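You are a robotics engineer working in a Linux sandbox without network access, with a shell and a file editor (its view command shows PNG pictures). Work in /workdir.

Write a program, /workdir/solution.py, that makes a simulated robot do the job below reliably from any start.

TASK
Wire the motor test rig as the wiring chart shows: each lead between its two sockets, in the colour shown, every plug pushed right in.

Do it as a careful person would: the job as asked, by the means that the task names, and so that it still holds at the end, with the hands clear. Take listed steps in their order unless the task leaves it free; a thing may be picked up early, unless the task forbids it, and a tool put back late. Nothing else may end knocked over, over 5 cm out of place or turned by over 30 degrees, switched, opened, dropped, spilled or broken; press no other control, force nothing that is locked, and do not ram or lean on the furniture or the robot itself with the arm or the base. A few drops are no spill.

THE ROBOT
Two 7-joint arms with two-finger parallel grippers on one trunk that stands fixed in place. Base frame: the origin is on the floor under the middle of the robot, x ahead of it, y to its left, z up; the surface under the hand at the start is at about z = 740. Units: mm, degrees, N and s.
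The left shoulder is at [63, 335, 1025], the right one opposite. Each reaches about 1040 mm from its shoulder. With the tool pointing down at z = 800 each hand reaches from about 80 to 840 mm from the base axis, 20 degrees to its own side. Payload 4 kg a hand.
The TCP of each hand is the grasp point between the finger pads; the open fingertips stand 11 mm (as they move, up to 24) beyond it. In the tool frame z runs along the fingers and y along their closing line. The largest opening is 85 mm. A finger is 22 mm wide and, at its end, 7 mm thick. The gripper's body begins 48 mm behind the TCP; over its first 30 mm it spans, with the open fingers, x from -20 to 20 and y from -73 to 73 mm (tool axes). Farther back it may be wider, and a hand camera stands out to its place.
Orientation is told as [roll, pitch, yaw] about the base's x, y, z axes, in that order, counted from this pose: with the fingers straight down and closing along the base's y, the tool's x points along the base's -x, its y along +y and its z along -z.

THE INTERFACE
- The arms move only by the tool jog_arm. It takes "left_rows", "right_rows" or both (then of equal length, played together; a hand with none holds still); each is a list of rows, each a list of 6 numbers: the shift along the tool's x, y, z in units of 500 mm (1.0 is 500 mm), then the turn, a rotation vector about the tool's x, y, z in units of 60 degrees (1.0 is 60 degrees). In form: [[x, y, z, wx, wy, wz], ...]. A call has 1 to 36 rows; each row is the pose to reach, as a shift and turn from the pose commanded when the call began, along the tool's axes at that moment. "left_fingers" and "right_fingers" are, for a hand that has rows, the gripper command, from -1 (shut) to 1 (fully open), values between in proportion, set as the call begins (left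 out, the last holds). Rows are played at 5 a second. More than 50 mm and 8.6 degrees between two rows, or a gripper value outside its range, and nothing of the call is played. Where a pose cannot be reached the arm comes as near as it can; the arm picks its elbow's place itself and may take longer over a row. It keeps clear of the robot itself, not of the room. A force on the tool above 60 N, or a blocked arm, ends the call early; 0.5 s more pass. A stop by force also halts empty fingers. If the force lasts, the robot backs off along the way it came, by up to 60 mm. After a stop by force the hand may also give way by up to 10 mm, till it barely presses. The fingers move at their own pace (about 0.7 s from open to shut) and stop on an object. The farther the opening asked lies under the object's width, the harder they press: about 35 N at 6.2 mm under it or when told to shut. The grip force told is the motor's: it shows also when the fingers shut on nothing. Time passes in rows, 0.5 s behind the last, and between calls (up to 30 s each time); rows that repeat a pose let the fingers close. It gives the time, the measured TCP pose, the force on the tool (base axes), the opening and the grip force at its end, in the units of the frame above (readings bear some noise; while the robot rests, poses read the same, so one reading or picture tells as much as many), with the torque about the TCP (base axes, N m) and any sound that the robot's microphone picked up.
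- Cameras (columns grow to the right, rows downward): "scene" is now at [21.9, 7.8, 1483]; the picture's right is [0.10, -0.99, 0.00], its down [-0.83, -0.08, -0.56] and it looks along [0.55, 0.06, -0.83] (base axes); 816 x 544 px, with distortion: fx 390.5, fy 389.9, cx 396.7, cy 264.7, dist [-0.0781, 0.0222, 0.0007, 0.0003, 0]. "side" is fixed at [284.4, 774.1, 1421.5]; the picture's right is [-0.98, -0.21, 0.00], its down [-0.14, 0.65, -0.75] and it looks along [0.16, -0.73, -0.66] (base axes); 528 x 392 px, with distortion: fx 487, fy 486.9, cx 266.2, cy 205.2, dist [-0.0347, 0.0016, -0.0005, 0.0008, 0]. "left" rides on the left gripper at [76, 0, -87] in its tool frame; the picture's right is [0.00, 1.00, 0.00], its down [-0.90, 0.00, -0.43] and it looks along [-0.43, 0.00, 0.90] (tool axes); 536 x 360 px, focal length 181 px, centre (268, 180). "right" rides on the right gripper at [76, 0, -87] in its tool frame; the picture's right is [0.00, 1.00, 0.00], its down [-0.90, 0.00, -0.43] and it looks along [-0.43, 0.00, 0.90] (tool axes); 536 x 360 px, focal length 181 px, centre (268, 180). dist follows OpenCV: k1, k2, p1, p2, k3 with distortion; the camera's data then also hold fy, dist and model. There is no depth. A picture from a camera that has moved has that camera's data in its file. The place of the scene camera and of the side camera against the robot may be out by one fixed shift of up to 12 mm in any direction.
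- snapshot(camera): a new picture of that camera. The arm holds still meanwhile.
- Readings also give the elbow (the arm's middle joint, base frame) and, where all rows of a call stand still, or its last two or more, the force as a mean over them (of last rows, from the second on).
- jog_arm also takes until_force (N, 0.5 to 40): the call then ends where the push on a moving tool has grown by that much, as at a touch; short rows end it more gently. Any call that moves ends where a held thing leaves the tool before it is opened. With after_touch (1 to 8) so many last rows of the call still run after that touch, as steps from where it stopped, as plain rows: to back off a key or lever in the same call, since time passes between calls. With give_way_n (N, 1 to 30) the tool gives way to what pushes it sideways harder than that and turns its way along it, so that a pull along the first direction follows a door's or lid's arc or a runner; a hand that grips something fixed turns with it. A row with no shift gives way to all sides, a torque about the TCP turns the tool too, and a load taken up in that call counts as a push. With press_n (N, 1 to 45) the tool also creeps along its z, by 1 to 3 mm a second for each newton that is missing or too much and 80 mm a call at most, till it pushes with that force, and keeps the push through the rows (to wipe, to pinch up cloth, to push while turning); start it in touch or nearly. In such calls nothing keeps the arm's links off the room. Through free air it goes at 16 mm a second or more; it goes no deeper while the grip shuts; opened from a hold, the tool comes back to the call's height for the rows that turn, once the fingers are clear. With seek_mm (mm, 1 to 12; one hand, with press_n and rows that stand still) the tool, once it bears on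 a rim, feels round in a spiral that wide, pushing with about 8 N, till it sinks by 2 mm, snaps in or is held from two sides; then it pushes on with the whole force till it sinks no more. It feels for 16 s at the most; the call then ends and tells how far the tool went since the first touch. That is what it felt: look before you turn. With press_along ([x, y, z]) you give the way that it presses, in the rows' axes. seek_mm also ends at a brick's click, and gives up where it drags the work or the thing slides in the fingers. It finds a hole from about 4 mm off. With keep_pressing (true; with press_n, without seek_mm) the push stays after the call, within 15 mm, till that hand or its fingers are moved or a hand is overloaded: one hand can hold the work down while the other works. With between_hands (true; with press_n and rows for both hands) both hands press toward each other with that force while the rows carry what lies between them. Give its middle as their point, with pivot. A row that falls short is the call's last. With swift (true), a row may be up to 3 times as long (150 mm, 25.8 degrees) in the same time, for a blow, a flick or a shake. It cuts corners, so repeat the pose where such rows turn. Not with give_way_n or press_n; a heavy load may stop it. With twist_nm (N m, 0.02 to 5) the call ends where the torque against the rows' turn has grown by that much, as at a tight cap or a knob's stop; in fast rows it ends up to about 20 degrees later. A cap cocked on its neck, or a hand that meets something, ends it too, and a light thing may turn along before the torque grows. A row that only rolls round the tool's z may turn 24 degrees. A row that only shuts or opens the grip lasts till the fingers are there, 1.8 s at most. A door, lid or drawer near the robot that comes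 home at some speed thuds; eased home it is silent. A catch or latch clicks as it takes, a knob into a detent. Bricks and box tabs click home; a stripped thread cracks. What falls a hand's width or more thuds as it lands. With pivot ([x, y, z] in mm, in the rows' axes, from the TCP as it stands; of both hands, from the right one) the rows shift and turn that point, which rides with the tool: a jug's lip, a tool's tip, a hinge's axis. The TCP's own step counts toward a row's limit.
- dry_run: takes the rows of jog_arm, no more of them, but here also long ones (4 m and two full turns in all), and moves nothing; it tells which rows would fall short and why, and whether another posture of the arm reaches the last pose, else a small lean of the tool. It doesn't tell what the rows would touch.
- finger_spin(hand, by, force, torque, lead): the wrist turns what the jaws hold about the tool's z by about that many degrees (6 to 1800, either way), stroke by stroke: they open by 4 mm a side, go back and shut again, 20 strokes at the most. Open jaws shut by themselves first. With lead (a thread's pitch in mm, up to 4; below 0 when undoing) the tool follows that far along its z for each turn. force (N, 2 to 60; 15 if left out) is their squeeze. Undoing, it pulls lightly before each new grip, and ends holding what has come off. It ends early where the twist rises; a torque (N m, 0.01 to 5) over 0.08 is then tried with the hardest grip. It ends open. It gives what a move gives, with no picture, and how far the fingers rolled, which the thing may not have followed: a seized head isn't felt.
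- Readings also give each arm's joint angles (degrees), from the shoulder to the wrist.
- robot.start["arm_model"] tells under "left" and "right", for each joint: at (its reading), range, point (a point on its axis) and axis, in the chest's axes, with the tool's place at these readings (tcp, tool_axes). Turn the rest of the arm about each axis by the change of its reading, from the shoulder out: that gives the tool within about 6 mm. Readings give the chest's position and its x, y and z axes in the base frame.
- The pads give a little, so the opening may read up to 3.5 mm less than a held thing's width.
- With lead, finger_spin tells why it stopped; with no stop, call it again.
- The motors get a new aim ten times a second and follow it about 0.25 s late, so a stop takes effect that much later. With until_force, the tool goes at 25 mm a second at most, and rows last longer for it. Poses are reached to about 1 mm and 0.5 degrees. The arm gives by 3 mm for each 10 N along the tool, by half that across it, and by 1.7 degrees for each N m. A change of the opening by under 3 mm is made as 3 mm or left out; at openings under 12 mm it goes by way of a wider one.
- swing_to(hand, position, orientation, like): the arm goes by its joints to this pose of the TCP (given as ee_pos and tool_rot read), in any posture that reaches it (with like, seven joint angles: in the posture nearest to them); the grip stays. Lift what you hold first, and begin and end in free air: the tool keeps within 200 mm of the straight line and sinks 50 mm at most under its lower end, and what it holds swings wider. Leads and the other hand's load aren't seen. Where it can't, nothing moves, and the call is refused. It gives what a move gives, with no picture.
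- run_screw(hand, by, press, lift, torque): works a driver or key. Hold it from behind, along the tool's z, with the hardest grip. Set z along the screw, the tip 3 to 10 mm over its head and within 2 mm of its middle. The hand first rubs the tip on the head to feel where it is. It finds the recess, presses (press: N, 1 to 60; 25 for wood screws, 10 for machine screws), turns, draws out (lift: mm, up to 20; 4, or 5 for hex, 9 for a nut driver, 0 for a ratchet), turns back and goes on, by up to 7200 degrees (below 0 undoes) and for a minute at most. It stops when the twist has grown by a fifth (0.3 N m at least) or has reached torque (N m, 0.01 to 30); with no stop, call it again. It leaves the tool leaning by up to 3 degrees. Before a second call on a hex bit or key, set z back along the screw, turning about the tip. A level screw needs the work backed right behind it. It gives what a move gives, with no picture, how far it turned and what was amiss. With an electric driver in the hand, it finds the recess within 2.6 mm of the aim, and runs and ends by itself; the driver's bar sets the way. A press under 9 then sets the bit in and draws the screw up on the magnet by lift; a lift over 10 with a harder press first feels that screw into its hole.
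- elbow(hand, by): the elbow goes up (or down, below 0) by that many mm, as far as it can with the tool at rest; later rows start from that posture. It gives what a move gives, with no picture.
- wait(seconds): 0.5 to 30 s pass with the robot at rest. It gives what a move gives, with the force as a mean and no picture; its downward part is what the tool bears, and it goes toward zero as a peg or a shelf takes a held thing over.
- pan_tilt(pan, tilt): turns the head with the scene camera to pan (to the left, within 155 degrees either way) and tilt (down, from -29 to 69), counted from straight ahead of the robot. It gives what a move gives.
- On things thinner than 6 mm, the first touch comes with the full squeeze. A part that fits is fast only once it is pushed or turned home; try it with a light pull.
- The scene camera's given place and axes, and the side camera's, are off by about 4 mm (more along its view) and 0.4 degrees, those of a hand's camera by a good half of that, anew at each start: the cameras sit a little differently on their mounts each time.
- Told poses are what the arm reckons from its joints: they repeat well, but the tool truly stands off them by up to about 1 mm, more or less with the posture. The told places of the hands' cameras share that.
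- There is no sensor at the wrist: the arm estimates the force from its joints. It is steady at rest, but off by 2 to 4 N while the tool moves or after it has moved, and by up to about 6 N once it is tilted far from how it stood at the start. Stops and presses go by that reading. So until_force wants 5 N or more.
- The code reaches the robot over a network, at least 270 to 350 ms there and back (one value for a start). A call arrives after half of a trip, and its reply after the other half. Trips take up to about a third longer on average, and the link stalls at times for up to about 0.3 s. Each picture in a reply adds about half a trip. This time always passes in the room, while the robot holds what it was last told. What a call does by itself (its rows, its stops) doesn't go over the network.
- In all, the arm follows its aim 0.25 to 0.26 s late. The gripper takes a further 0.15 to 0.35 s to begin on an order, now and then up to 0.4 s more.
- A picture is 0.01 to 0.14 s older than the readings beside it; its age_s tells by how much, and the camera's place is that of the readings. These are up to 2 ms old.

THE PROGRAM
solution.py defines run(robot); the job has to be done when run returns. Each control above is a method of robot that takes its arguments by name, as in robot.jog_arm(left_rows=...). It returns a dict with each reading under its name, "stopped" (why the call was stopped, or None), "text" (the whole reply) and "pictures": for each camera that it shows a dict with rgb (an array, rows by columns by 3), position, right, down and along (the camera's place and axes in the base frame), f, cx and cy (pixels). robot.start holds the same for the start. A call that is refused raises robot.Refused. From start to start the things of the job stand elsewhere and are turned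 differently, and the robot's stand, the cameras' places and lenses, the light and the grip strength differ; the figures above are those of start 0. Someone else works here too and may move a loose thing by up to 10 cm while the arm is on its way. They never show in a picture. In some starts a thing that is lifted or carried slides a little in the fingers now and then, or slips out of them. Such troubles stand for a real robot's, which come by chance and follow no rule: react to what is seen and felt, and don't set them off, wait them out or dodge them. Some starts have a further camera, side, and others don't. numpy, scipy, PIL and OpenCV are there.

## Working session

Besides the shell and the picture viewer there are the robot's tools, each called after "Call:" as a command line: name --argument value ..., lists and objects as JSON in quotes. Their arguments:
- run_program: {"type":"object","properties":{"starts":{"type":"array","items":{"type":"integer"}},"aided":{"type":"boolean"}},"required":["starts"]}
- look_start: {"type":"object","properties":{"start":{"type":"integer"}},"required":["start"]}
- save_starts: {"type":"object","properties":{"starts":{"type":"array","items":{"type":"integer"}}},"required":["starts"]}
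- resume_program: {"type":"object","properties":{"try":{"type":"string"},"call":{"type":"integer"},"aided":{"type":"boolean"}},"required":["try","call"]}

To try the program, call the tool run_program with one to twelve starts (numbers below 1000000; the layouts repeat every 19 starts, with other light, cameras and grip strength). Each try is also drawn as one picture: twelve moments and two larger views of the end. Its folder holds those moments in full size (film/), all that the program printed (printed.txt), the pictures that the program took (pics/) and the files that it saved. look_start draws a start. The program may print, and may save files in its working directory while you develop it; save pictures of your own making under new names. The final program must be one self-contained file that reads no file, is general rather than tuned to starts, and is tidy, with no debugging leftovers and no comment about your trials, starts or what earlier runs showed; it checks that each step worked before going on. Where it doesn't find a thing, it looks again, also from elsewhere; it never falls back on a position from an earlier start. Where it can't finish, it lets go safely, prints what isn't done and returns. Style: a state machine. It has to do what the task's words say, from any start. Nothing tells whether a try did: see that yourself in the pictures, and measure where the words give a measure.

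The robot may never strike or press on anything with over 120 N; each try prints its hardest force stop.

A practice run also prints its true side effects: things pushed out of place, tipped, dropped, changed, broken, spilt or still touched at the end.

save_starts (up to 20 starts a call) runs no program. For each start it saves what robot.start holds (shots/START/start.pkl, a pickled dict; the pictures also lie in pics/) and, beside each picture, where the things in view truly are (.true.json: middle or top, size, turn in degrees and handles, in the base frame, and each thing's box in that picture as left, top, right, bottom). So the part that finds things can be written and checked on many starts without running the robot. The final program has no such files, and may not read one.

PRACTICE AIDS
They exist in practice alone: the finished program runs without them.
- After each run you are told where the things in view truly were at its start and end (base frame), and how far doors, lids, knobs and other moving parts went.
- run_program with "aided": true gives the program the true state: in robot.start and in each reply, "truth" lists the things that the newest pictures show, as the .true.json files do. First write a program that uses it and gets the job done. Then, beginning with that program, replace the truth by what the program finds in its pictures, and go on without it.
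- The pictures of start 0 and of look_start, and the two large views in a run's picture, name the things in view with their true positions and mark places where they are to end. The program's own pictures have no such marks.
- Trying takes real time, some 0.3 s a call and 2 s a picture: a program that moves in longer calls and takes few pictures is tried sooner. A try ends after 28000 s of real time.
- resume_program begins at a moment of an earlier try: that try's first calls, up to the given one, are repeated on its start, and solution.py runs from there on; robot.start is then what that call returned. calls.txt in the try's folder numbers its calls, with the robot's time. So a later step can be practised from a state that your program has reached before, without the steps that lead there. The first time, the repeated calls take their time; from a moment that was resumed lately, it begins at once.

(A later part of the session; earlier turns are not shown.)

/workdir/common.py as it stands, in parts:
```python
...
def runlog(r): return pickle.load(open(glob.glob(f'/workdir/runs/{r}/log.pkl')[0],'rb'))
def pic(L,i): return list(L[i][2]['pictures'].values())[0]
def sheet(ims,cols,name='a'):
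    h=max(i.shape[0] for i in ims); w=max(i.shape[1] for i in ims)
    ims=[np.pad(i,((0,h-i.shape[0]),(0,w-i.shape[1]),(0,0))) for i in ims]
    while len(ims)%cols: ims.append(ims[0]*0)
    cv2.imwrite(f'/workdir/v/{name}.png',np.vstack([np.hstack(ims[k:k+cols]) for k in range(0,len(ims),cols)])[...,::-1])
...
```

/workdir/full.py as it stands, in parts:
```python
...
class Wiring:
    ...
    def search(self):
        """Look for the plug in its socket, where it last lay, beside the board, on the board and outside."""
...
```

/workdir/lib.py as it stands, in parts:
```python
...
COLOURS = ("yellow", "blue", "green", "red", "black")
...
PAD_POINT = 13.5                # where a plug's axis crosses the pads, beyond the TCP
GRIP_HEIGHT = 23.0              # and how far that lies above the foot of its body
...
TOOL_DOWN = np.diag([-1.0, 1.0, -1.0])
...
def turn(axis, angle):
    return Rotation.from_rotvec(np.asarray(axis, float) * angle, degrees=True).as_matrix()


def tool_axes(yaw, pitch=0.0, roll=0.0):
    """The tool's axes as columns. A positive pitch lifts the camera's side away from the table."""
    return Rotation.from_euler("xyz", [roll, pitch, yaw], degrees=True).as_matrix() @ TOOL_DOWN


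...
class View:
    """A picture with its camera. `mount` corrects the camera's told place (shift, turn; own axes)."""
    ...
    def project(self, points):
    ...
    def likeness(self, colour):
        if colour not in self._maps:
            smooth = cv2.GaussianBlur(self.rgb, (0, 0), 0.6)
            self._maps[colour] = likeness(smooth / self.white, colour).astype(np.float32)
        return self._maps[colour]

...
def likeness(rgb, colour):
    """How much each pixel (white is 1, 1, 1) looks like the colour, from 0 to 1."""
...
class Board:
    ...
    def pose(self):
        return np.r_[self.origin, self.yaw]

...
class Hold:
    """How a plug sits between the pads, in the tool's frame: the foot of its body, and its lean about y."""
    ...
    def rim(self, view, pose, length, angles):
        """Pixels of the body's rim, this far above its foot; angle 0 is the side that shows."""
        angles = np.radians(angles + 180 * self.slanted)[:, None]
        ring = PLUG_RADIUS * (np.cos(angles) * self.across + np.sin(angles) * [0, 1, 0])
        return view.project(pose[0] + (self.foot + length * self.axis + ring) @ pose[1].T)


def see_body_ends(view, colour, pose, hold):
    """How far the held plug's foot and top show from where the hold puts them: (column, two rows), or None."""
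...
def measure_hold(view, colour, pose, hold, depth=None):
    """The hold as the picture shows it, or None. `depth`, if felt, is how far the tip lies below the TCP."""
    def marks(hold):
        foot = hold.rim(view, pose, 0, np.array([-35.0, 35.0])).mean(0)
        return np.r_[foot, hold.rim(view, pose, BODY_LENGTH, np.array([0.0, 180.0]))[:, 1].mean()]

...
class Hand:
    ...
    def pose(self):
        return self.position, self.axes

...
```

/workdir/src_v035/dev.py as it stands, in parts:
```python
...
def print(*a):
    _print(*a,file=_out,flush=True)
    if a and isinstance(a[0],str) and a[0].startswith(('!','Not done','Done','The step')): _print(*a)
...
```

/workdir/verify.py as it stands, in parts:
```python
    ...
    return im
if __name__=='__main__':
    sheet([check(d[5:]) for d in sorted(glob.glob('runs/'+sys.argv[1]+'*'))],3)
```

```bash
cd /workdir && sed -n 316,372p runs/037_start452/log.txt | grep -v "^rings\|snapshot" | cut -c1-250; cat > t13.py <<'E'
import sys,glob,json,cv2,numpy as np
from lib import *
from common import sheet
np.set_printoptions(suppress=True,precision=2,linewidth=200)
def load(n):
    f=glob.glob(f'runs/036_start412/pics/{n:03d}_*.png')[0]
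    p=json.load(open(f[:-4]+'.json')); p['rgb']=cv2.imread(f)[...,::-1].copy(); return p
mount=np.array([-0.16,1.77,2.45,-0.13,-0.13,-0.05]); white=np.array([211.94,188.32,182.81])
C=np.array([[0,1,0],[-0.9,0,-0.43],[-0.43,0,0.9]],float).T
p0=json.load(open('runs/036_start412/pics/000_right.json'))
print(p0)
def pose_of(p):
    R=np.stack([p[k] for k in ('right','down','along')],1)
    a=np.radians(25.5); C=np.array([[0,1,0],[-np.cos(a),0,-np.sin(a)],[-np.sin(a),0,np.cos(a)]]).T
    A=R@C.T
    return np.array(p['position'])-A@np.array([76,0,-87.]),A
for seq in ((294,296),(310,312,318,320)):
    hold=Hold((0,0,PAD_POINT+GRIP_HEIGHT),0)
    for n in seq:
        p=load(n); v=View(p,mount,white); pose=pose_of(p)
        s=see_body_ends(v,'red',pose,Hold((0,0,PAD_POINT+GRIP_HEIGHT),0))
        h=measure_hold(v,'red',pose,hold)
        print(n,pose[0],Rotation.from_matrix(pose[1]@TOOL_DOWN).as_euler('xyz',degrees=True),'shifts vs nominal',s,'->',h.foot,round(h.lean,1),'tip',h.tip)
        hold=h
E
python t13.py
```

```text
aim (array([-0.2 ,  0.79,  0.  ]), -0.1)
===== insert BATTERY +
  #182 422.1 l [613.2, -4.7, 830.8] [0.2, 0.6, 60.6] F [1.1, -0.7, 0.2] o 12.8 j7 84 {'l_force': 12} 
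  #183 424.2 l [612.4, -5.7, 824.4] [0.3, 0.7, 60.6] F [-0.8, 0.0, 1.7] o 12.8 j7 84 {'l_force': 6} row 6 (left): the force on the tool changed by as much as wa
touch 2.0
  #184 427.9 l [611.9, -5.3, 818.0] [0.0, 1.1, 60.6] F [-1.1, 0.2, 1.8] o 12.8 j7 84 {'press_n': 10, 'seek_mm': 4} went : [-1.0, 0.3, -7.0] | row 2 (left): it sank and bears again, or is held from two s
sought 8.4
  #185 430.2 l [611.8, -5.7, 817.8] [0.2, 0.5, 60.7] F [-2.0, -0.5, 20.0] o 12.8 j7 84 {'press_n': 20, 'e_way_n': 1} 
RESULT BATTERY + False 8.6 miss [0.83 0.85 0.01] bias [-0.02 -0.34 -0.01]
  #186 432.2 l [611.8, -5.6, 817.8] [0.2, 0.6, 60.7] F [-0.7, -1.6, 1.7] o 27.5 j7 84 {'fingers': -0.36} 
  #187 433.8 l [609.2, -3.9, 852.8] [1.2, 0.2, 60.7] F [1.3, -1.2, -0.2] o 27.5 j7 84  
===== seat BATTERY +
  #188 436.1 l [612.8, -4.4, 851.6] [-0.1, -0.1, 59.8] F [-0.6, -0.5, 1.4] o 0.0 j7 84 {'fingers': -1.0} 
  #189 439.1 l [613.6, -3.4, 837.7] [0.0, -0.1, 59.8] F [-0.1, 0.0, 2.3] o 0.0 j7 84 {'l_force': 6} row 11 (left): the force on the tool changed by as much as w
top touch [0.32 0.7  7.99]
  #190 441.5 l [613.7, -2.3, 830.6] [-0.5, 0.1, 59.9] F [-1.5, 3.0, 15.2] o 0.0 j7 84 {'press_n': 22, 'e_way_n': 1} heard: snap
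! top BATTERY + True 0.9
  #191 443.1 l [612.1, -2.2, 864.6] [0.1, 0.2, 59.8] F [0.2, -0.7, 0.2] o 0.0 j7 84  
===== choose BATTERY +
===== find IN
  #192 446.5 l [713.2, 141.8, 839.8] [0.1, 0.2, 59.8] F [0.6, 0.6, 0.7] o 26.9 j7 100 {'fingers': -0.36} 
plug [705.25 128.42 758.72] [-1.04  0.15  0.  ] 0.69 cord 55.0
===== pick IN
  #194 449.4 l [705.2, 128.2, 823.4] [0.0, 0.0, 20.3] F [-0.1, -1.6, 0.7] o 26.9 j7 135  
  #195 451.2 l [705.1, 128.8, 794.9] [0.1, 0.1, 19.9] F [-2.2, 0.4, 1.2] o 26.9 j7 135  
  #196 452.8 l [705.2, 128.8, 795.3] [0.1, 0.0, 19.9] F [-2.3, 0.3, 1.5] o 12.8 j7 135 {'fingers': -1.0} 
===== carry IN
  #197 465.1 l [614.6, -54.3, 869.5] [0.1, -0.2, 80.3] F [0.8, 1.7, 0.4] o 12.8 j7 62 {'l_force': 8.0} 
===== aim IN
aim (array([0.65, 0.  , 0.06]), -0.1)
  #199 468.2 l [613.5, -53.6, 836.1] [0.1, 0.3, 80.7] F [-0.9, -0.6, 0.2] o 12.8 j7 62 {'l_force': 12} 
aim (array([ 0.01, -0.39,  0.01]), -0.0)
===== insert IN
  #201 470.1 l [613.3, -53.3, 832.0] [0.1, -0.2, 80.2] F [-1.8, -1.1, 0.7] o 12.8 j7 62 {'l_force': 12} 
  #202 472.5 l [613.3, -54.4, 822.3] [0.0, 0.4, 80.5] F [-2.2, -0.3, 2.5] o 12.8 j7 62 {'l_force': 6} row 8 (left): the force on the tool changed by as much as wa
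touch 4.1
  #203 474.1 l [613.2, -54.1, 821.6] [-0.2, 0.4, 80.5] F [-2.5, 0.5, 7.6] o 12.8 j7 62 {'press_n': 10, 'e_way_n': 1} 
direct 4.8
  #204 491.1 l [613.4, -52.0, 817.2] [0.0, 1.9, 80.6] F [-0.5, -2.7, 5.5] o 12.8 j7 62 {'press_n': 10, 'seek_mm': 4} went : [0.6, 2.2, -4.4]
sought 9.1
  #205 493.4 l [613.6, -52.1, 815.4] [-0.1, 1.8, 80.2] F [-0.8, -1.0, 19.1] o 12.8 j7 62 {'press_n': 20, 'e_way_n': 1} 
RESULT IN False 10.9 miss [-1.08  0.21 -0.03] bias [-0.02 -0.34 -0.01]
  #206 495.2 l [613.6, -52.0, 815.4] [-0.1, 1.9, 80.3] F [-1.1, -0.8, 0.1] o 27.5 j7 62 {'fingers': -0.36} 
  #207 496.8 l [609.9, -50.0, 848.4] [0.9, 0.9, 80.3] F [0.2, 0.3, -0.4] o 27.5 j7 62  
===== seat IN
  #208 499.1 l [613.8, -53.8, 851.2] [0.1, 0.4, 60.0] F [-1.1, -0.5, 2.0] o 0.0 j7 81 {'fingers': -1.0} 
  #209 502.2 l [614.5, -53.8, 836.4] [0.1, 0.4, 60.0] F [-0.6, 0.1, 2.7] o 0.0 j7 81 {'l_force': 6} row 12 (left): the force on the tool changed by as much as w
top touch [0.97 0.23 6.69]
  #210 504.4 l [614.2, -53.4, 830.9] [0.0, 0.2, 60.0] F [-1.2, -0.3, 3.4] o 0.0 j7 81 {'press_n': 22, 'e_way_n': 1} heard: snap | stops so far: 1, the hardest at 60 N | row 8 (left): the force on the tool passed its limit at 60 N
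! top IN True 1.2
  #211 506.0 l [614.2, -53.2, 875.4] [-0.1, 0.3, 60.0] F [-1.7, -0.2, 1.4] o 0.0 j7 81  stops so far: 1, the hardest at 60 N
{'position': [391.5, -279.3, 1139.0], 'right': [0.0036, 1.0, -0.0004], 'down': [0.9022, -0.0031, 0.4314], 'along': [0.4314, -0.002, -0.9022], 'f': 181.2, 'cx': 268.0, 'cy': 180.0, 'age_s': 0.073}
294 [ 596.69 -159.46  869.13] [ -0.13  -0.02 -60.49] shifts vs nominal [ 0.75 -0.5  -2.75] -> [ 0.41  0.56 36.54] -0.0 tip [ 0.41  0.56 51.54]
296 [ 595.04 -159.27  836.84] [ -0.13  -0.03 -60.79] shifts vs nominal [ 0.5 -0.5 -2.5] -> [ 0.44  0.37 36.55] -0.1 tip [ 0.42  0.37 51.55]
310 [ 640.77 -140.79  868.52] [  0.33  -0.31 -60.78] shifts vs nominal [ 1.25 -3.5  13.  ] -> [ 2.69  0.93 36.64] 0.4 tip [ 2.79  0.93 51.64]
312 [ 640.41 -144.69  834.83] [ -0.35  -0.46 -60.75] shifts vs nominal [ 0.75 -3.5  -2.5 ] -> [ 2.87  0.37 36.64] 0.4 tip [ 2.98  0.37 51.64]
318 [ 636.56 -141.38  858.18] [  0.57  -0.81 -60.34] shifts vs nominal [ 0.5  0.  -1. ] -> [ 0.21  0.38 36.49] -0.0 tip [ 0.2   0.38 51.49]
320 [ 642.53 -146.12  838.58] [ -0.14  10.43 -60.87] shifts vs nominal [ 0.5   0.   -1.75] -> [ 0.01  0.94 36.48] -0.1 tip [ 0.    0.94 51.48]
```

```bash
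cd /workdir && cat held_data.py; cat common.py; ls runs/*/log.pkl | sed 's/runs\///; s/_start.*//' | sort | uniq -c | tr '\n' ' '; nproc; df -h . | tail -1; grep -h "^aim" runs/03[0-7]*/log.txt runs/02[4-8]*/log.txt | wc -l
```

```text
import sys,re,glob
from common import *
from lib import *
def arr(s): return np.array(s.strip('[]').split(),float)
D=[]
for r in sorted(glob.glob('runs/006*')):
    r=r[5:]
    if '13' in r: continue
    L=runlog(r); txt=open(f'runs/{r}/printed.txt').read()
    M=dict(zip(('left','right'),re.findall(r'mount (\[.*?\]) .*\n(\[.*\])',txt)))
    for blk in txt.split('===== ')[1:]:
        h,k,col=blk.split()[:3]
        ids=[int(x) for x in re.findall(r'#(\d+) snapshot',blk)]
        tip=re.search(r'tip (\[.*?\])',blk); pl=re.search(r'plan .* (\S+)\n',blk)
        if not tip or 'LOST' in blk or abs(arr(tip.group(1))[2]-51)>1.6: continue
        tip=arr(tip.group(1)); lean=-float(pl.group(1)); hd=Hold(0,0,lean); f=tip+15*hd.axis
        for i in ids[1:3]:
            rep=L[i-1][2]; ro,pi,ya=rep[h+'_tool_rot']; pose=(np.array(rep[h+'_ee_pos']),tool_axes(ya,pi,ro))
            c=[(np.linalg.norm(np.array(t['centre'])-(pose[0]+28*pose[1][:,2])),t['tilt']) for t in L[i][2]['truth'] if 'tilt' in t]
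            D.append(dict(r=r,i=i,h=h,col=col,pic=pic(L,i),mount=arr(M[h][0]),white=arr(M[h][1]),pose=pose,hold=(f[0],f[2],lean),tilt=min(c)[1] if c and min(c)[0]<12 else -1))
pickle.dump(D,open('held.pkl','wb'))
import pickle, json, numpy as np, cv2
def load(i): return pickle.load(open(f'/workdir/shots/{i}/start.pkl','rb'))
def truth(i):
    out={}
    for c in ('scene','left','right','side'):
        try: t=json.load(open(f'/workdir/shots/{i}/pics/000_{c}.true.json'))['things']
        except Exception: continue
        for x in t: out[(x['name'],tuple(x['centre']))]=x
    return list(out.values())
def project(p,P):
    P=np.asarray(P,float); d=P-np.asarray(p['position'])
    z=d@np.asarray(p['along']); x=d@np.asarray(p['right'])/z; y=d@np.asarray(p['down'])/z
    if 'dist' in p:
        k1,k2,p1,p2,k3=p['dist']; r=x*x+y*y; g=1+k1*r+k2*r*r+k3*r**3
        x,y=x*g+2*p1*x*y+p2*(r+2*x*x), y*g+p1*(r+2*y*y)+2*p2*x*y
    return np.stack([p['f']*x+p['cx'],p.get('fy',p['f'])*y+p['cy']],-1)
def warp(p,o,u,v,w,h):
    a,b=np.meshgrid(np.arange(w),np.arange(h))
    P=np.asarray(o)+a[...,None]*np.asarray(u)+b[...,None]*np.asarray(v)
    m=project(p,P).astype(np.float32)
    return cv2.remap(np.ascontiguousarray(p['rgb']),m[...,0],m[...,1],cv2.INTER_CUBIC)
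import glob
def runlog(r): return pickle.load(open(glob.glob(f'/workdir/runs/{r}/log.pkl')[0],'rb'))
def pic(L,i): return list(L[i][2]['pictures'].values())[0]
def sheet(ims,cols,name='a'):
    h=max(i.shape[0] for i in ims); w=max(i.shape[1] for i in ims)
    ims=[np.pad(i,((0,h-i.shape[0]),(0,w-i.shape[1]),(0,0))) for i in ims]
    while len(ims)%cols: ims.append(ims[0]*0)
    cv2.imwrite(f'/workdir/v/{name}.png',np.vstack([np.hstack(ims[k:k+cols]) for k in range(0,len(ims),cols)])[...,::-1])
def crop(L,i,box=(148,110,388,270),z=2,label=None):
    a=pic(L,i)['rgb']
    if box: a=a[box[1]:box[3],box[0]:box[2]]
    a=np.clip(a*min(1.8,235/np.percentile(a,99)),0,255).astype(np.uint8)
    a=cv2.resize(a,None,fx=z,fy=z,interpolation=cv2.INTER_CUBIC); cv2.putText(a,str(label or i),(4,16),0,.55,(0,255,255),2); return a
def snaps(L): return [i for i,l in enumerate(L) if l[0]=='snapshot']
      1 003       1 004       4 005      12 006       1 007       1 008       1 009      12 010      12 011       1 012       1 013       4 014      10 015       8 016       8 017       8 018       8 021       4 023      10 024       8 025       1 026       1 027      12 028       1 031       5 033      12 034       3 037 2
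/dev/vda        252G   14G   68G  18% /
998
```

```bash
cd /workdir && cat > held_data2.py <<'E'
import sys,re,glob,json,os
from common import *
from lib import *
def arr(s): return np.array(s.strip('[]').split(),float)
D=[]
for r in sorted(glob.glob('runs/0[123]*/log.txt')):
    r=r.split('/')[1]
    if int(r[:3])<15 or not os.path.exists(f'runs/{r}/log.pkl'): continue
    txt=open(f'runs/{r}/log.txt').read()
    try: L=runlog(r)
    except Exception as e: print(r,e); continue
    M={}; last=None; prev=None; grip=None
    for blk in txt.split('===== ')[1:]:
        state=blk.split()[0]
        m=re.search(r'^mount (\[.*?\]) .* white (\[.*\])',blk,re.M)
        if m: M[re.search(r'snapshot (\w+)',blk).group(1)]=arr(m.group(1)),arr(m.group(2))
        if state=='pick':
            ids=[int(x) for x in re.findall(r'#(\d+) ',blk)]; grip=ids[-1] if ids else None
        if state in('haul','pick_loose'): grip=None
        if state=='aim' and grip:
            for k,(i,h) in enumerate(re.findall(r'#(\d+) snapshot (\w+)',blk)):
                i=int(i); rep=L[i-1][2]; ro,pi,ya=rep[h+'_tool_rot']; pose=(np.array(rep[h+'_ee_pos']),tool_axes(ya,pi,ro))
                p=dict(pic(L,i)); full=np.asarray(p['rgb']); p['rgb']=full[120:280,208:328].copy(); p['cx']-=208; p['cy']-=120
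                g=L[grip][2]; lean=-g[h+'_tool_rot'][1]
                D.append(dict(r=r,i=i,h=h,k=k,prev=prev,name=blk.split('\n')[0][4:],pic=p,mount=M[h][0],white=M[h][1],pose=pose,lean=lean))
        prev=state
def load(n):
    f=glob.glob(f'runs/036_start412/pics/{n:03d}_*.png')[0]
    p=json.load(open(f[:-4]+'.json')); p['rgb']=cv2.imread(f)[120:280,208:328,::-1].copy(); p['cx']-=208; p['cy']-=120; return p
for n in (310,312,318,320):
    p=load(n); R=np.stack([p[k] for k in ('right','down','along')],1)
    a=np.radians(25.5); C=np.array([[0,1,0],[-np.cos(a),0,-np.sin(a)],[-np.sin(a),0,np.cos(a)]]).T; A=R@C.T
    D.append(dict(r='036_start412',i=n,h='right',k=0,prev='carry',name='OUT',pic=p,mount=np.array([-0.16,1.77,2.45,-0.13,-0.13,-0.05]),white=np.array([211.94,188.32,182.81]),pose=(np.array(p['position'])-A@np.array([76,0,-87.]),A),lean=0.))
for d in D:
    v=View(d['pic'],d['mount'],d['white']); ax=turn((0,1,0),d['lean'])[:,2]
    hold=Hold(np.array([0,0,PAD_POINT])+GRIP_HEIGHT*ax,d['lean']); d['foot']=hold.foot
    px=np.concatenate([hold.rim(v,d['pose'],l,np.array([-30.,0,30])) for l in (6,10,14,18)])
    d['col']=max(COLOURS,key=lambda c:ndimage.map_coordinates(v.likeness(c),[px[:,1],px[:,0]],order=1).mean()-0.3*(c=='black'))
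    d['shifts']=see_body_ends(v,d['col'],d['pose'],hold)
print(len(D)); pickle.dump(D,open('held2.pkl','wb'))
E
time python held_data2.py; cat > t14.py <<'E'
from common import *
np.set_printoptions(suppress=True,precision=2,linewidth=200)
D=pickle.load(open('held2.pkl','rb'))
S=np.array([d['shifts'] if d['shifts'] is not None else [np.nan]*3 for d in D]); print(np.isnan(S[:,0]).sum())
print(np.nanpercentile(S,[0.5,2,5,16,50,84,95,98,99.5],axis=0).T)
print(np.percentile([d['lean'] for d in D],[0,5,50,80,90,95,100]))
for d,s in zip(D,S):
    if not abs(s[1])<2.6: print(d['r'],d['i'],d['name'],d['col'],d['prev'],round(d['lean']),s)
E
python t14.py
```

```text
Traceback (most recent call last):
  File "/workdir/held_data2.py", line 25, in <module>
    D.append(dict(r=r,i=i,h=h,k=k,prev=prev,name=blk.split('\n')[0][4:],pic=p,mount=M[h][0],white=M[h][1],pose=pose,lean=lean))
                                                                                    ~^^^
KeyError: 'left'

real	0m8.436s
user	0m2.816s
sys	0m2.356s
Traceback (most recent call last):
  File "/workdir/t14.py", line 3, in <module>
    D=pickle.load(open('held2.pkl','rb'))
                  ~~~~^^^^^^^^^^^^^^^^^^
FileNotFoundError: [Errno 2] No such file or directory: 'held2.pkl'
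```

```bash
cd /workdir && sed -i "s/        if state=='aim' and grip:/        if state=='aim' and grip and M:/; s/                i=int(i); rep=L\[i-1\]\[2\];/                if h not in M: continue\n                i=int(i); rep=L[i-1][2];/" held_data2.py && time python held_data2.py && python t14.py
```

```text
Traceback (most recent call last):
  File "/workdir/held_data2.py", line 23, in <module>
    i=int(i); rep=L[i-1][2]; ro,pi,ya=rep[h+'_tool_rot']; pose=(np.array(rep[h+'_ee_pos']),tool_axes(ya,pi,ro))
                                      ~~~^^^^^^^^^^^^^^^
KeyError: 'left_tool_rot'

real	0m4.225s
user	0m3.407s
sys	0m0.882s
```

```bash
cd /workdir && sed -i "s/i=int(i); rep=L\[i-1\]\[2\];/i=int(i); rep=next(l[2] for l in L[i::-1] if h+'_tool_rot' in l[2]);/" held_data2.py && time python held_data2.py && python t14.py
```

```text
1918
0
[[-2.25 -1.75 -1.5  -1.    0.    1.75  2.25  2.66  3.  ]
 [-5.56 -2.16 -1.5  -0.75  0.    1.    1.75  2.5   4.1 ]
 [-8.75 -4.   -3.25 -2.5  -1.25  0.5  11.29 14.25 19.85]]
[-0.4  -0.3  -0.    0.2   0.4   6.11 30.  ]
016_start15 173 BATTERY + red carry 0 [ 0.25  3.   -1.25]
017_start10 155 PWM green carry 0 [1.75 2.75 2.25]
017_start10 157 PWM green carry 0 [1.75 2.75 2.75]
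017_start10 250 SIG green carry 0 [ 2.   -2.75 -2.25]
017_start10 282 OUT red carry 6 [1.25 2.75 4.75]
017_start3 203 GND black carry 0 [ 1.25 -4.75 19.75]
017_start3 205 GND black carry 0 [ 1.75 -5.25 -3.5 ]
017_start3 222 BATTERY - black carry 0 [2.5  4.25 0.5 ]
017_start3 224 BATTERY - black carry 0 [ 2.5   5.25 21.75]
017_start5 172 A+ yellow carry 0 [-2.   -4.   -7.25]
017_start5 174 A+ yellow carry 0 [-1.75 -4.25 -7.25]
018_start13 95 MOTOR 2 + blue carry 0 [1.   3.25 1.75]
018_start13 97 MOTOR 2 + blue carry 0 [-1.   3.5  2. ]
018_start16 281 B- blue carry 0 [ 0.75  3.5  -1.25]
018_start16 283 B- blue carry 0 [ 0.5   3.75 -1.  ]
018_start8 222 MOTOR 2 + blue carry 0 [-0.5   3.25 -0.75]
018_start8 224 MOTOR 2 + blue carry 0 [-0.5   3.   -1.25]
021_start118 131 A+ yellow carry 0 [0.  4.  8.5]
021_start118 133 A+ yellow carry 0 [-1.25  4.5   5.5 ]
021_start118 150 A- blue carry 0 [-0.25  3.5  15.  ]
021_start148 215 BATTERY + red carry 0 [ 1.75  3.5  -1.75]
021_start153 38 A+ yellow carry 0 [1.75 2.75 1.75]
021_start153 81 GND black carry 15 [1.5  2.75 0.5 ]
021_start167 179 BATTERY + red carry 0 [ 0.75  2.75 -0.5 ]
021_start191 113 BATTERY - black carry 18 [-1.    3.75  3.75]
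023_start207 239 SIG green carry 0 [-0.5 -5.   4.5]
023_start207 241 SIG green carry 0 [-1.25 -5.25 -9.25]
023_start207 245 SIG green insert 0 [-1.25 -3.5  -8.75]
023_start207 247 SIG green insert 0 [ -1.    -3.5  -10.25]
023_start23 51 MOTOR 1 - blue carry 0 [ 1.5   7.   -5.25]
023_start23 54 MOTOR 1 - blue carry 0 [ 1.75  5.5  -3.  ]
023_start23 59 MOTOR 1 - blue insert 0 [2.75 3.25 9.5 ]
023_start23 61 MOTOR 1 - blue insert 0 [ 1.75  5.25 10.  ]
023_start23 66 MOTOR 1 - blue insert 0 [ 2.25  5.5  20.  ]
023_start23 68 MOTOR 1 - blue insert 0 [ 1.75  5.25 19.75]
023_start23 73 MOTOR 1 - blue insert 0 [ 2.  5. 12.]
023_start23 75 MOTOR 1 - blue insert 0 [ 1.75  5.25 20.  ]
023_start23 218 MOTOR 1 - blue carry 0 [-1.5  -4.25  7.  ]
023_start23 220 MOTOR 1 - blue carry 0 [-2.   -4.25  8.75]
023_start23 234 MOTOR 1 - blue insert 0 [-1.   -3.25 20.5 ]
023_start23 289 MOTOR 1 - blue carry 0 [ 1.75 -3.25 -4.75]
023_start23 291 MOTOR 1 - blue carry 0 [ 1.75 -3.5  -5.  ]
024_start23 23 MOTOR 1 + yellow carry 0 [0.75 3.25 2.  ]
025_start4 23 MOTOR 2 - yellow carry 0 [-2.25  3.    0.75]
028_start224 179 BATTERY + red carry 0 [-0.75  3.75  1.  ]
028_start224 181 BATTERY + red carry 0 [-1.    3.75  1.25]
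028_start23 21 MOTOR 1 + yellow carry 0 [  0.25  -4.75 -11.  ]
028_start23 23 MOTOR 1 + yellow carry 0 [  0.25  -4.25 -10.75]
028_start23 27 MOTOR 1 + yellow insert 0 [  2.   -4.5 -10. ]
028_start23 29 MOTOR 1 + yellow insert 0 [ 2.25 -3.   -8.75]
028_start233 210 B- blue carry 0 [  1.75 -11.   -10.25]
028_start233 212 B- blue carry 0 [  1.75 -11.    -9.75]
028_start233 217 B- blue insert 0 [  2.25 -12.25  -8.75]
028_start233 219 B- blue insert 0 [  1.25 -10.25   8.25]
028_start233 223 B- blue insert 0 [  1.   -10.25  -1.  ]
028_start233 225 B- blue insert 0 [  1.5  -10.5   -9.25]
028_start233 230 B- blue insert 0 [ 1.   -6.75  3.25]
028_start233 232 B- blue insert 0 [ 1.   -6.    4.25]
028_start235 128 IN red carry 3 [ 0.25 -3.25 -5.75]
028_start236 267 OUT red carry 0 [ 0.5  -7.   -4.75]
028_start236 269 OUT red carry 0 [ 0.   -7.25 -4.75]
028_start42 163 MOTOR 2 - yellow carry 0 [-0.5   3.5   2.25]
034_start303 21 MOTOR 1 + yellow carry 0 [3. 3. 2.]
034_start303 23 MOTOR 1 + yellow carry 0 [1.25 3.   3.75]
037_start414 179 BATTERY + red carry 0 [-0.5   2.75 -0.25]
037_start414 181 BATTERY + red carry 0 [-0.25  2.75  0.  ]
036_start412 310 OUT red carry 0 [ 1.25 -3.5  13.  ]
036_start412 312 OUT red carry 0 [ 0.75 -3.5  -2.5 ]
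real	2m16.731s
user	2m15.357s
sys	0m0.852s
```

```bash
cd /workdir && cat > t15.py <<'E'
from common import *
import sys
D=pickle.load(open('held2.pkl','rb'))
def show(sel,cols=12,note=None,marks=None):
    ims=[]
    for n,j in enumerate(sel):
        d=D[j]; a=d['pic']['rgb'][48:118,43:77]/d['white']*225
        a=cv2.resize(np.clip(a,0,255).astype(np.uint8),None,fx=3,fy=3,interpolation=cv2.INTER_CUBIC)
        if marks:
            for u,v in marks[n]: cv2.line(a,(int((u-43+.5)*3)+14,int((v-48+.5)*3)),(int((u-43+.5)*3)+30,int((v-48+.5)*3)),(0,255,0),1)
        a=np.pad(a,((26,0),(0,2),(0,0)))
        cv2.putText(a,'%s %d'%(d['r'].replace('start',''),d['i']),(1,10),0,.35,(255,255,255),1)
        cv2.putText(a,note[n] if note else '%.1f %.1f'%tuple(d['shifts'][1:]),(1,22),0,.35,(255,255,0),1); ims.append(a)
    sheet(ims,cols)
if __name__=='__main__':
    sel=[j for j,d in enumerate(D) if abs(d['shifts'][1])>2.9 and (d['k']==1 or d['r'][:3]=='036') and not(d['r']=='023_start23' and d['i']>60)]
    sel+=list(np.random.default_rng(0).choice(len(D),48-len(sel)))
    show(sel)
E
python t15.py
```

```text
(no output)
```

View /workdir/v/a.png

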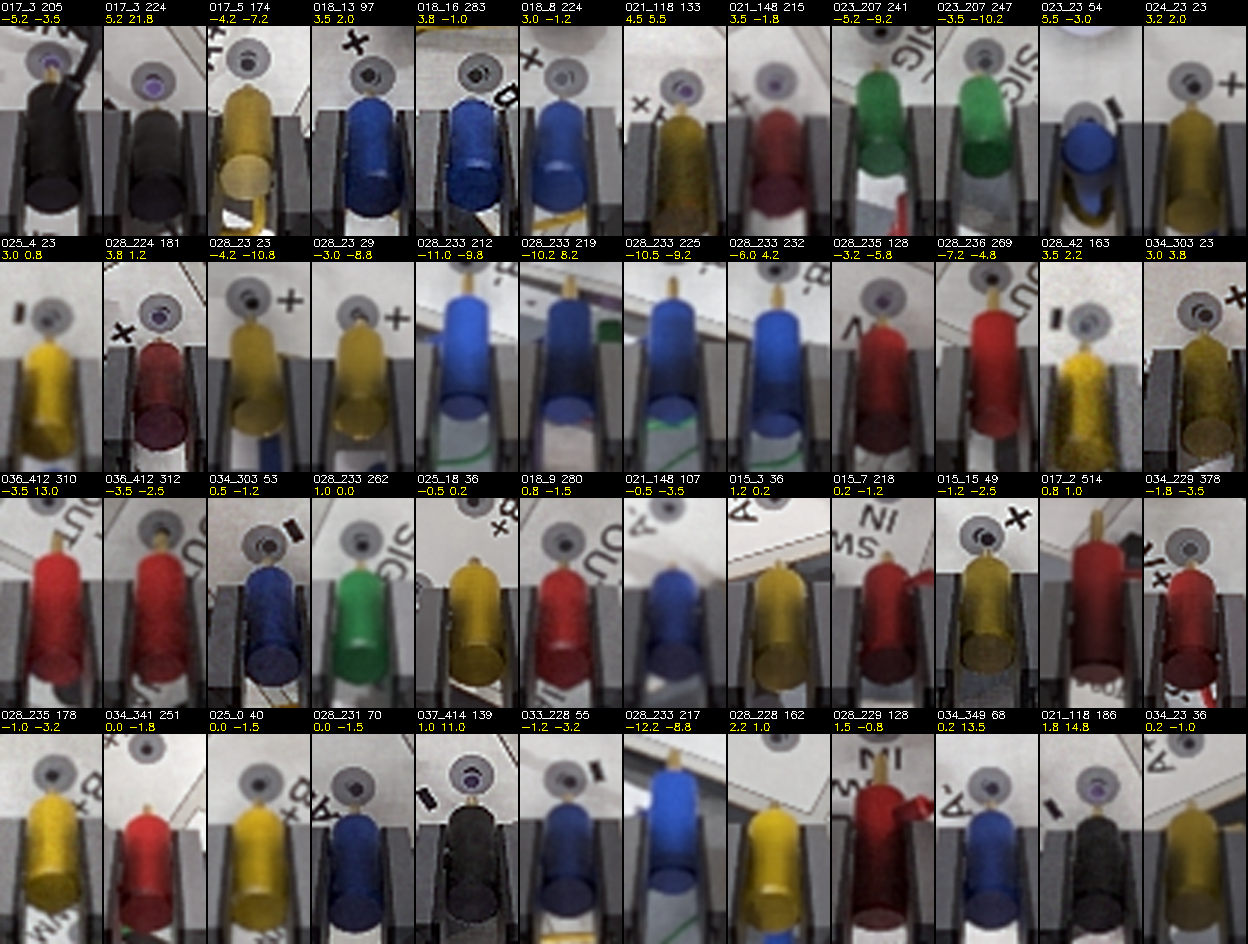

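```bash
cd /workdir && cat > t16.py <<'E'
from common import *
from lib import *
from t15 import show,D
np.set_printoptions(suppress=True,precision=2,linewidth=200)
def see_pin(view,foot):
    tones=np.sqrt(view.rgb/view.white)
    brass=tones[...,:2].mean(2)-tones[...,2]
    lengths=np.arange(0.5,18,0.25)
    def line(c): return ndimage.map_coordinates(brass,[foot[1]-lengths,np.full(len(lengths),foot[0]+c)],order=1,mode='nearest')
    best=(-1,)
    for c in (-1,-0.5,0,0.5,1):
        ridge=(line(c-0.7)+line(c+0.7))/2-np.minimum(line(c-4.5),line(c+4.5))
        gain=np.cumsum(np.clip(ridge/TH-1,-1,1))
        if gain.max()>best[0] or len(best)==1: best=gain.max(),lengths[np.argmax(gain)],ridge
    return best
TH=0.05
out=[];marks=[];R=[]
for d in D:
    v=View(d['pic'],d['mount'],d['white']); hold=Hold(d['foot'],d['lean']); pose=d['pose']
    foot=hold.rim(v,pose,0,np.array([0.]))[0]
    tip=v.project(pose[0]+pose[1]@(hold.tip+2*hold.across))
    f=foot+d['shifts'][:2]
    g,L,r=see_pin(v,f); out.append((g,L,foot[1]-tip[1])); marks.append([f,f-(0,L)]); R.append(r)
out=np.array(out); R=np.array(R); e=out[:,1]-out[:,2]
lean=np.array([d['lean'] for d in D]); col=np.array([d['col'] for d in D])
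for c in COLOURS:
    s=(col==c)&(abs(lean)<1); print(c,s.sum(),np.percentile(e[s],[0,1,5,16,50,84,95,99,100]),'gain',np.percentile(out[s,0],[1,50]))
    print('   ',np.median(R[s],0)[:24:2])
for lo,hi in((2,8),(8,14),(14,22),(22,31)):
    s=(lean>lo)&(lean<hi); print(lo,hi,s.sum(),np.percentile(e[s],[0,5,16,50,84,95,100]),out[s,2].mean())
o=np.argsort(e); sel=list(o[:18])+list(o[-30:])
show(sel,note=['%.1f g%.0f s%.1f'%(e[j],out[j,0],D[j]['shifts'][1]) for j in sel],marks=[marks[j] for j in sel])
E
python t16.py
```

```text
yellow 550 [-3.23 -2.57 -1.79 -1.45 -0.99 -0.57 -0.18  0.43  1.34] gain [2.59 8.37]
    [0.17 0.14 0.12 0.1  0.07 0.05 0.03 0.02 0.01 0.   0.   0.  ]
blue 490 [-3.9  -3.75 -3.62 -3.44 -3.03 -0.84 -0.26  4.14  6.08] gain [-1.   -0.71]
    [0.   0.03 0.05 0.06 0.05 0.04 0.03 0.01 0.01 0.   0.   0.  ]
green 208 [-3.32 -2.38 -1.79 -1.53 -1.27 -0.9  -0.65  0.72  1.88] gain [1.2  5.76]
    [0.09 0.09 0.09 0.08 0.06 0.04 0.03 0.01 0.01 0.   0.   0.  ]
red 288 [-3.59 -3.39 -3.12 -1.76 -1.06 -0.71 -0.11  3.43  4.77] gain [-0.06  7.32]
    [0.12 0.11 0.1  0.08 0.07 0.05 0.03 0.01 0.01 0.   0.   0.  ]
black 204 [-3.4  -1.9  -1.6  -1.35 -1.04 -0.75 -0.5   0.04  0.76] gain [1.39 4.75]
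    [ 0.08  0.08  0.08  0.08  0.06  0.05  0.03  0.01  0.    0.   -0.   -0.  ]
2 8 88 [-1.73 -1.45 -1.28 -1.02 -0.64 -0.28  1.33] 5.236021804337942
8 14 38 [-2.93 -1.36 -1.15 -0.9  -0.67 -0.42 -0.31] 7.028213881426399
14 22 30 [-1.08 -1.07 -0.96 -0.62 -0.27  0.42  0.82] 8.75981359171276
22 31 22 [-1.14 -0.93 -0.68 -0.28  0.63  0.8   0.82] 11.378198425611664
```

View /workdir/v/a.png

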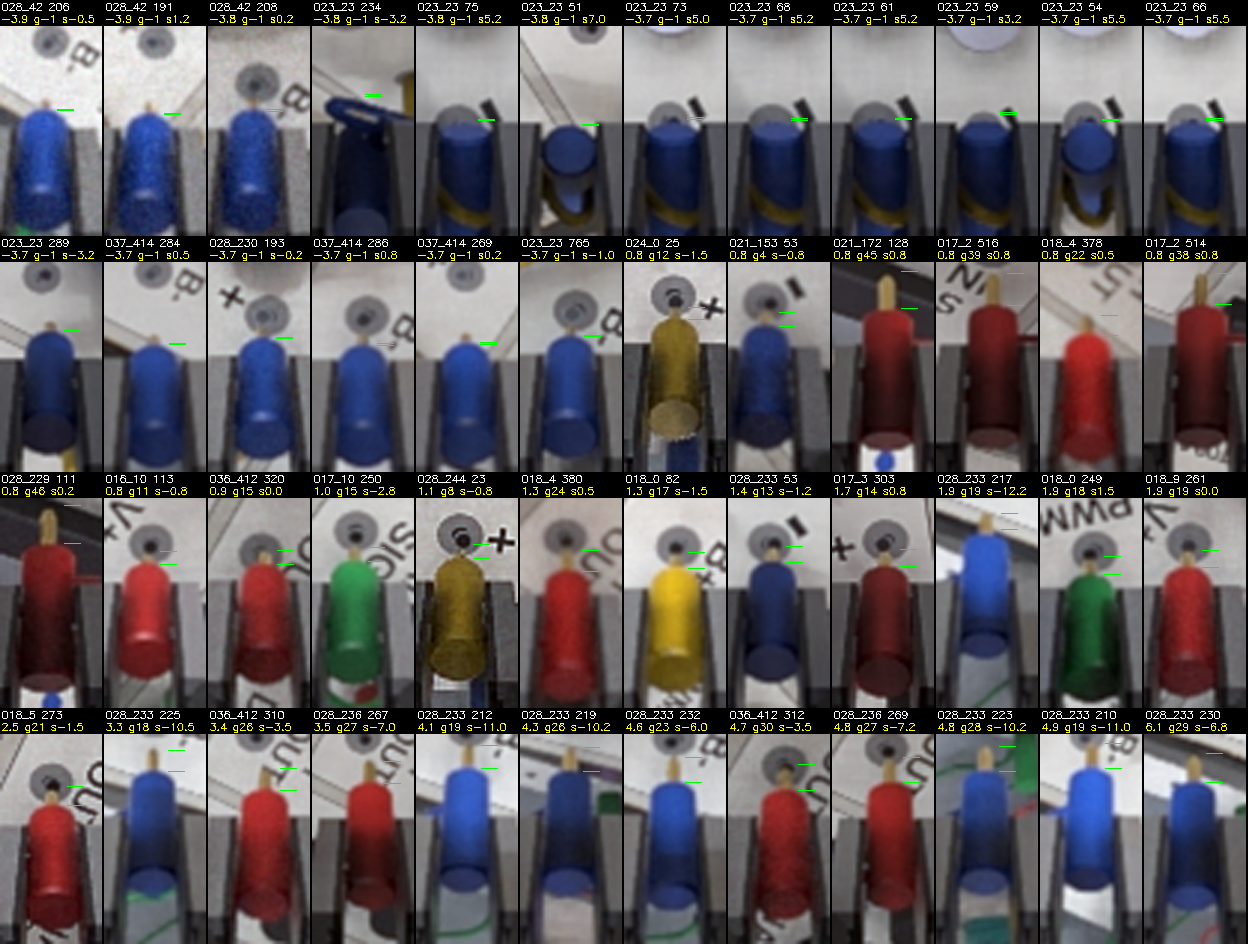

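```bash
cd /workdir && cat > t16.py <<'E'
from common import *
from lib import *
from t15 import show,D
np.set_printoptions(suppress=True,precision=2,linewidth=200)
def see_pin(view,pose,hold,shift):
    tones=np.sqrt(view.rgb/view.white)
    brass=tones[...,:2].mean(2)-tones[...,2]
    lengths=np.arange(0.25,18,0.25)
    rim=hold.rim(view,pose,0,np.array([-45.,-35,-12,-6,0,6,12,35,45]))+shift
    px=rim[:,None]-lengths[:,None]*[0,1]
    lines=ndimage.map_coordinates(brass,[px[...,1],px[...,0]],order=1,mode='nearest')
    ridge=lines[2:7].mean(0)-(lines[:2].mean(0)+lines[7:].mean(0))/2
    th=max(TH,0.5*ridge[4:16].max())
    gain=np.cumsum(np.r_[0,np.clip(ridge/th-1,-1,1)+0.0]*1)
    gain=np.cumsum(np.clip(ridge/th-1,-1,1)*(lengths>L0))
    return gain.max(),lengths[np.argmax(gain)],ridge
TH=0.035; L0=1.5
out=[];marks=[];R=[]
for d in D:
    v=View(d['pic'],d['mount'],d['white']); hold=Hold(d['foot'],d['lean']); pose=d['pose']
    foot=hold.rim(v,pose,0,np.array([0.]))[0]
    tip=v.project(pose[0]+pose[1]@(hold.tip+1*hold.across))
    f=foot+d['shifts'][:2]
    g,L,r=see_pin(v,pose,hold,d['shifts'][:2]); out.append((g,L,foot[1]-tip[1])); marks.append([f,f-(0,L)]); R.append(r)
out=np.array(out); R=np.array(R); e=out[:,1]-out[:,2]
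lean=np.array([d['lean'] for d in D]); col=np.array([d['col'] for d in D]); k=np.array([d['k'] for d in D])
for c in COLOURS:
  for kk in (0,1):
    s=(col==c)&(abs(lean)<1)&(k==kk); print(c,kk,s.sum(),np.percentile(e[s],[0,1,5,16,50,84,95,99,100]),'gain',np.percentile(out[s,0],[1,50]))
  print('   ',np.median(R[s],0)[:24:2])
for lo,hi in((2,8),(8,14),(14,22),(22,31)):
    s=(lean>lo)&(lean<hi); print(lo,hi,s.sum(),np.percentile(e[s],[0,5,16,50,84,95,100]),out[s,2].mean())
o=[j for j in np.argsort(e) if D[j]['r']!='023_start23']; sel=list(o[:24])+list(o[-24:])
show(sel,note=['%.1f g%.0f s%.1f'%(e[j],out[j,0],D[j]['shifts'][1]) for j in sel],marks=[marks[j] for j in sel])
E
python t16.py
```

```text
yellow 0 275 [-3.05 -2.9  -2.72 -2.14 -0.42 -0.09  0.18  0.52  0.81] gain [-0.    1.18]
yellow 1 275 [-2.91 -2.45 -0.65 -0.42 -0.08  0.25  0.53  0.94  1.56] gain [0.   2.09]
    [ 0.09  0.08  0.08  0.07  0.06  0.05  0.03  0.02  0.   -0.01 -0.01 -0.01]
blue 0 245 [-2.97 -2.95 -2.6  -0.6  -0.11  0.18  0.66  3.17  6.08] gain [0.  2.1]
blue 1 245 [-2.99 -2.97 -0.87 -0.18  0.11  0.39  0.78  3.84  4.89] gain [0.  2.6]
    [ 0.02  0.04  0.05  0.06  0.05  0.04  0.03  0.01  0.   -0.01 -0.01 -0.01]
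green 0 104 [-2.57 -2.36 -0.78 -0.59 -0.31 -0.02  0.22  1.14  1.5 ] gain [0.   1.88]
green 1 104 [-2.61 -2.39 -0.9  -0.5  -0.11  0.2   0.45  1.7   1.92] gain [0.   2.08]
    [ 0.06  0.06  0.06  0.06  0.05  0.04  0.03  0.01  0.   -0.01 -0.01 -0.01]
red 0 146 [-2.78 -2.68 -2.55 -0.82 -0.09  0.18  0.7   4.11  4.96] gain [0.   2.35]
red 1 142 [-2.85 -2.77 -2.58 -0.91 -0.08  0.32  0.66  2.53  4.26] gain [0.   2.26]
    [ 0.07  0.07  0.06  0.06  0.05  0.04  0.03  0.01 -0.   -0.01 -0.01 -0.01]
black 0 102 [-2.61 -2.56 -0.68 -0.47 -0.1   0.28  0.41  0.99  1.54] gain [0.   2.07]
black 1 102 [-2.61 -0.89 -0.53 -0.33  0.1   0.35  0.47  0.77  0.88] gain [0.06 2.5 ]
    [ 0.06  0.06  0.06  0.06  0.05  0.04  0.03  0.01 -0.01 -0.02 -0.03 -0.04]
2 8 88 [-2.19 -0.59 -0.47 -0.27  0.04  0.47  1.79] 4.247822655447583
8 14 38 [-5.46 -0.99 -0.9  -0.42 -0.19 -0.1   0.1 ] 6.077097813171731
14 22 30 [-0.77 -0.69 -0.65 -0.4  -0.1   0.54  0.94] 7.857367193072279
22 31 22 [-1.05 -0.86 -0.78 -0.14  0.17  0.35  0.72] 10.550186606605775
```

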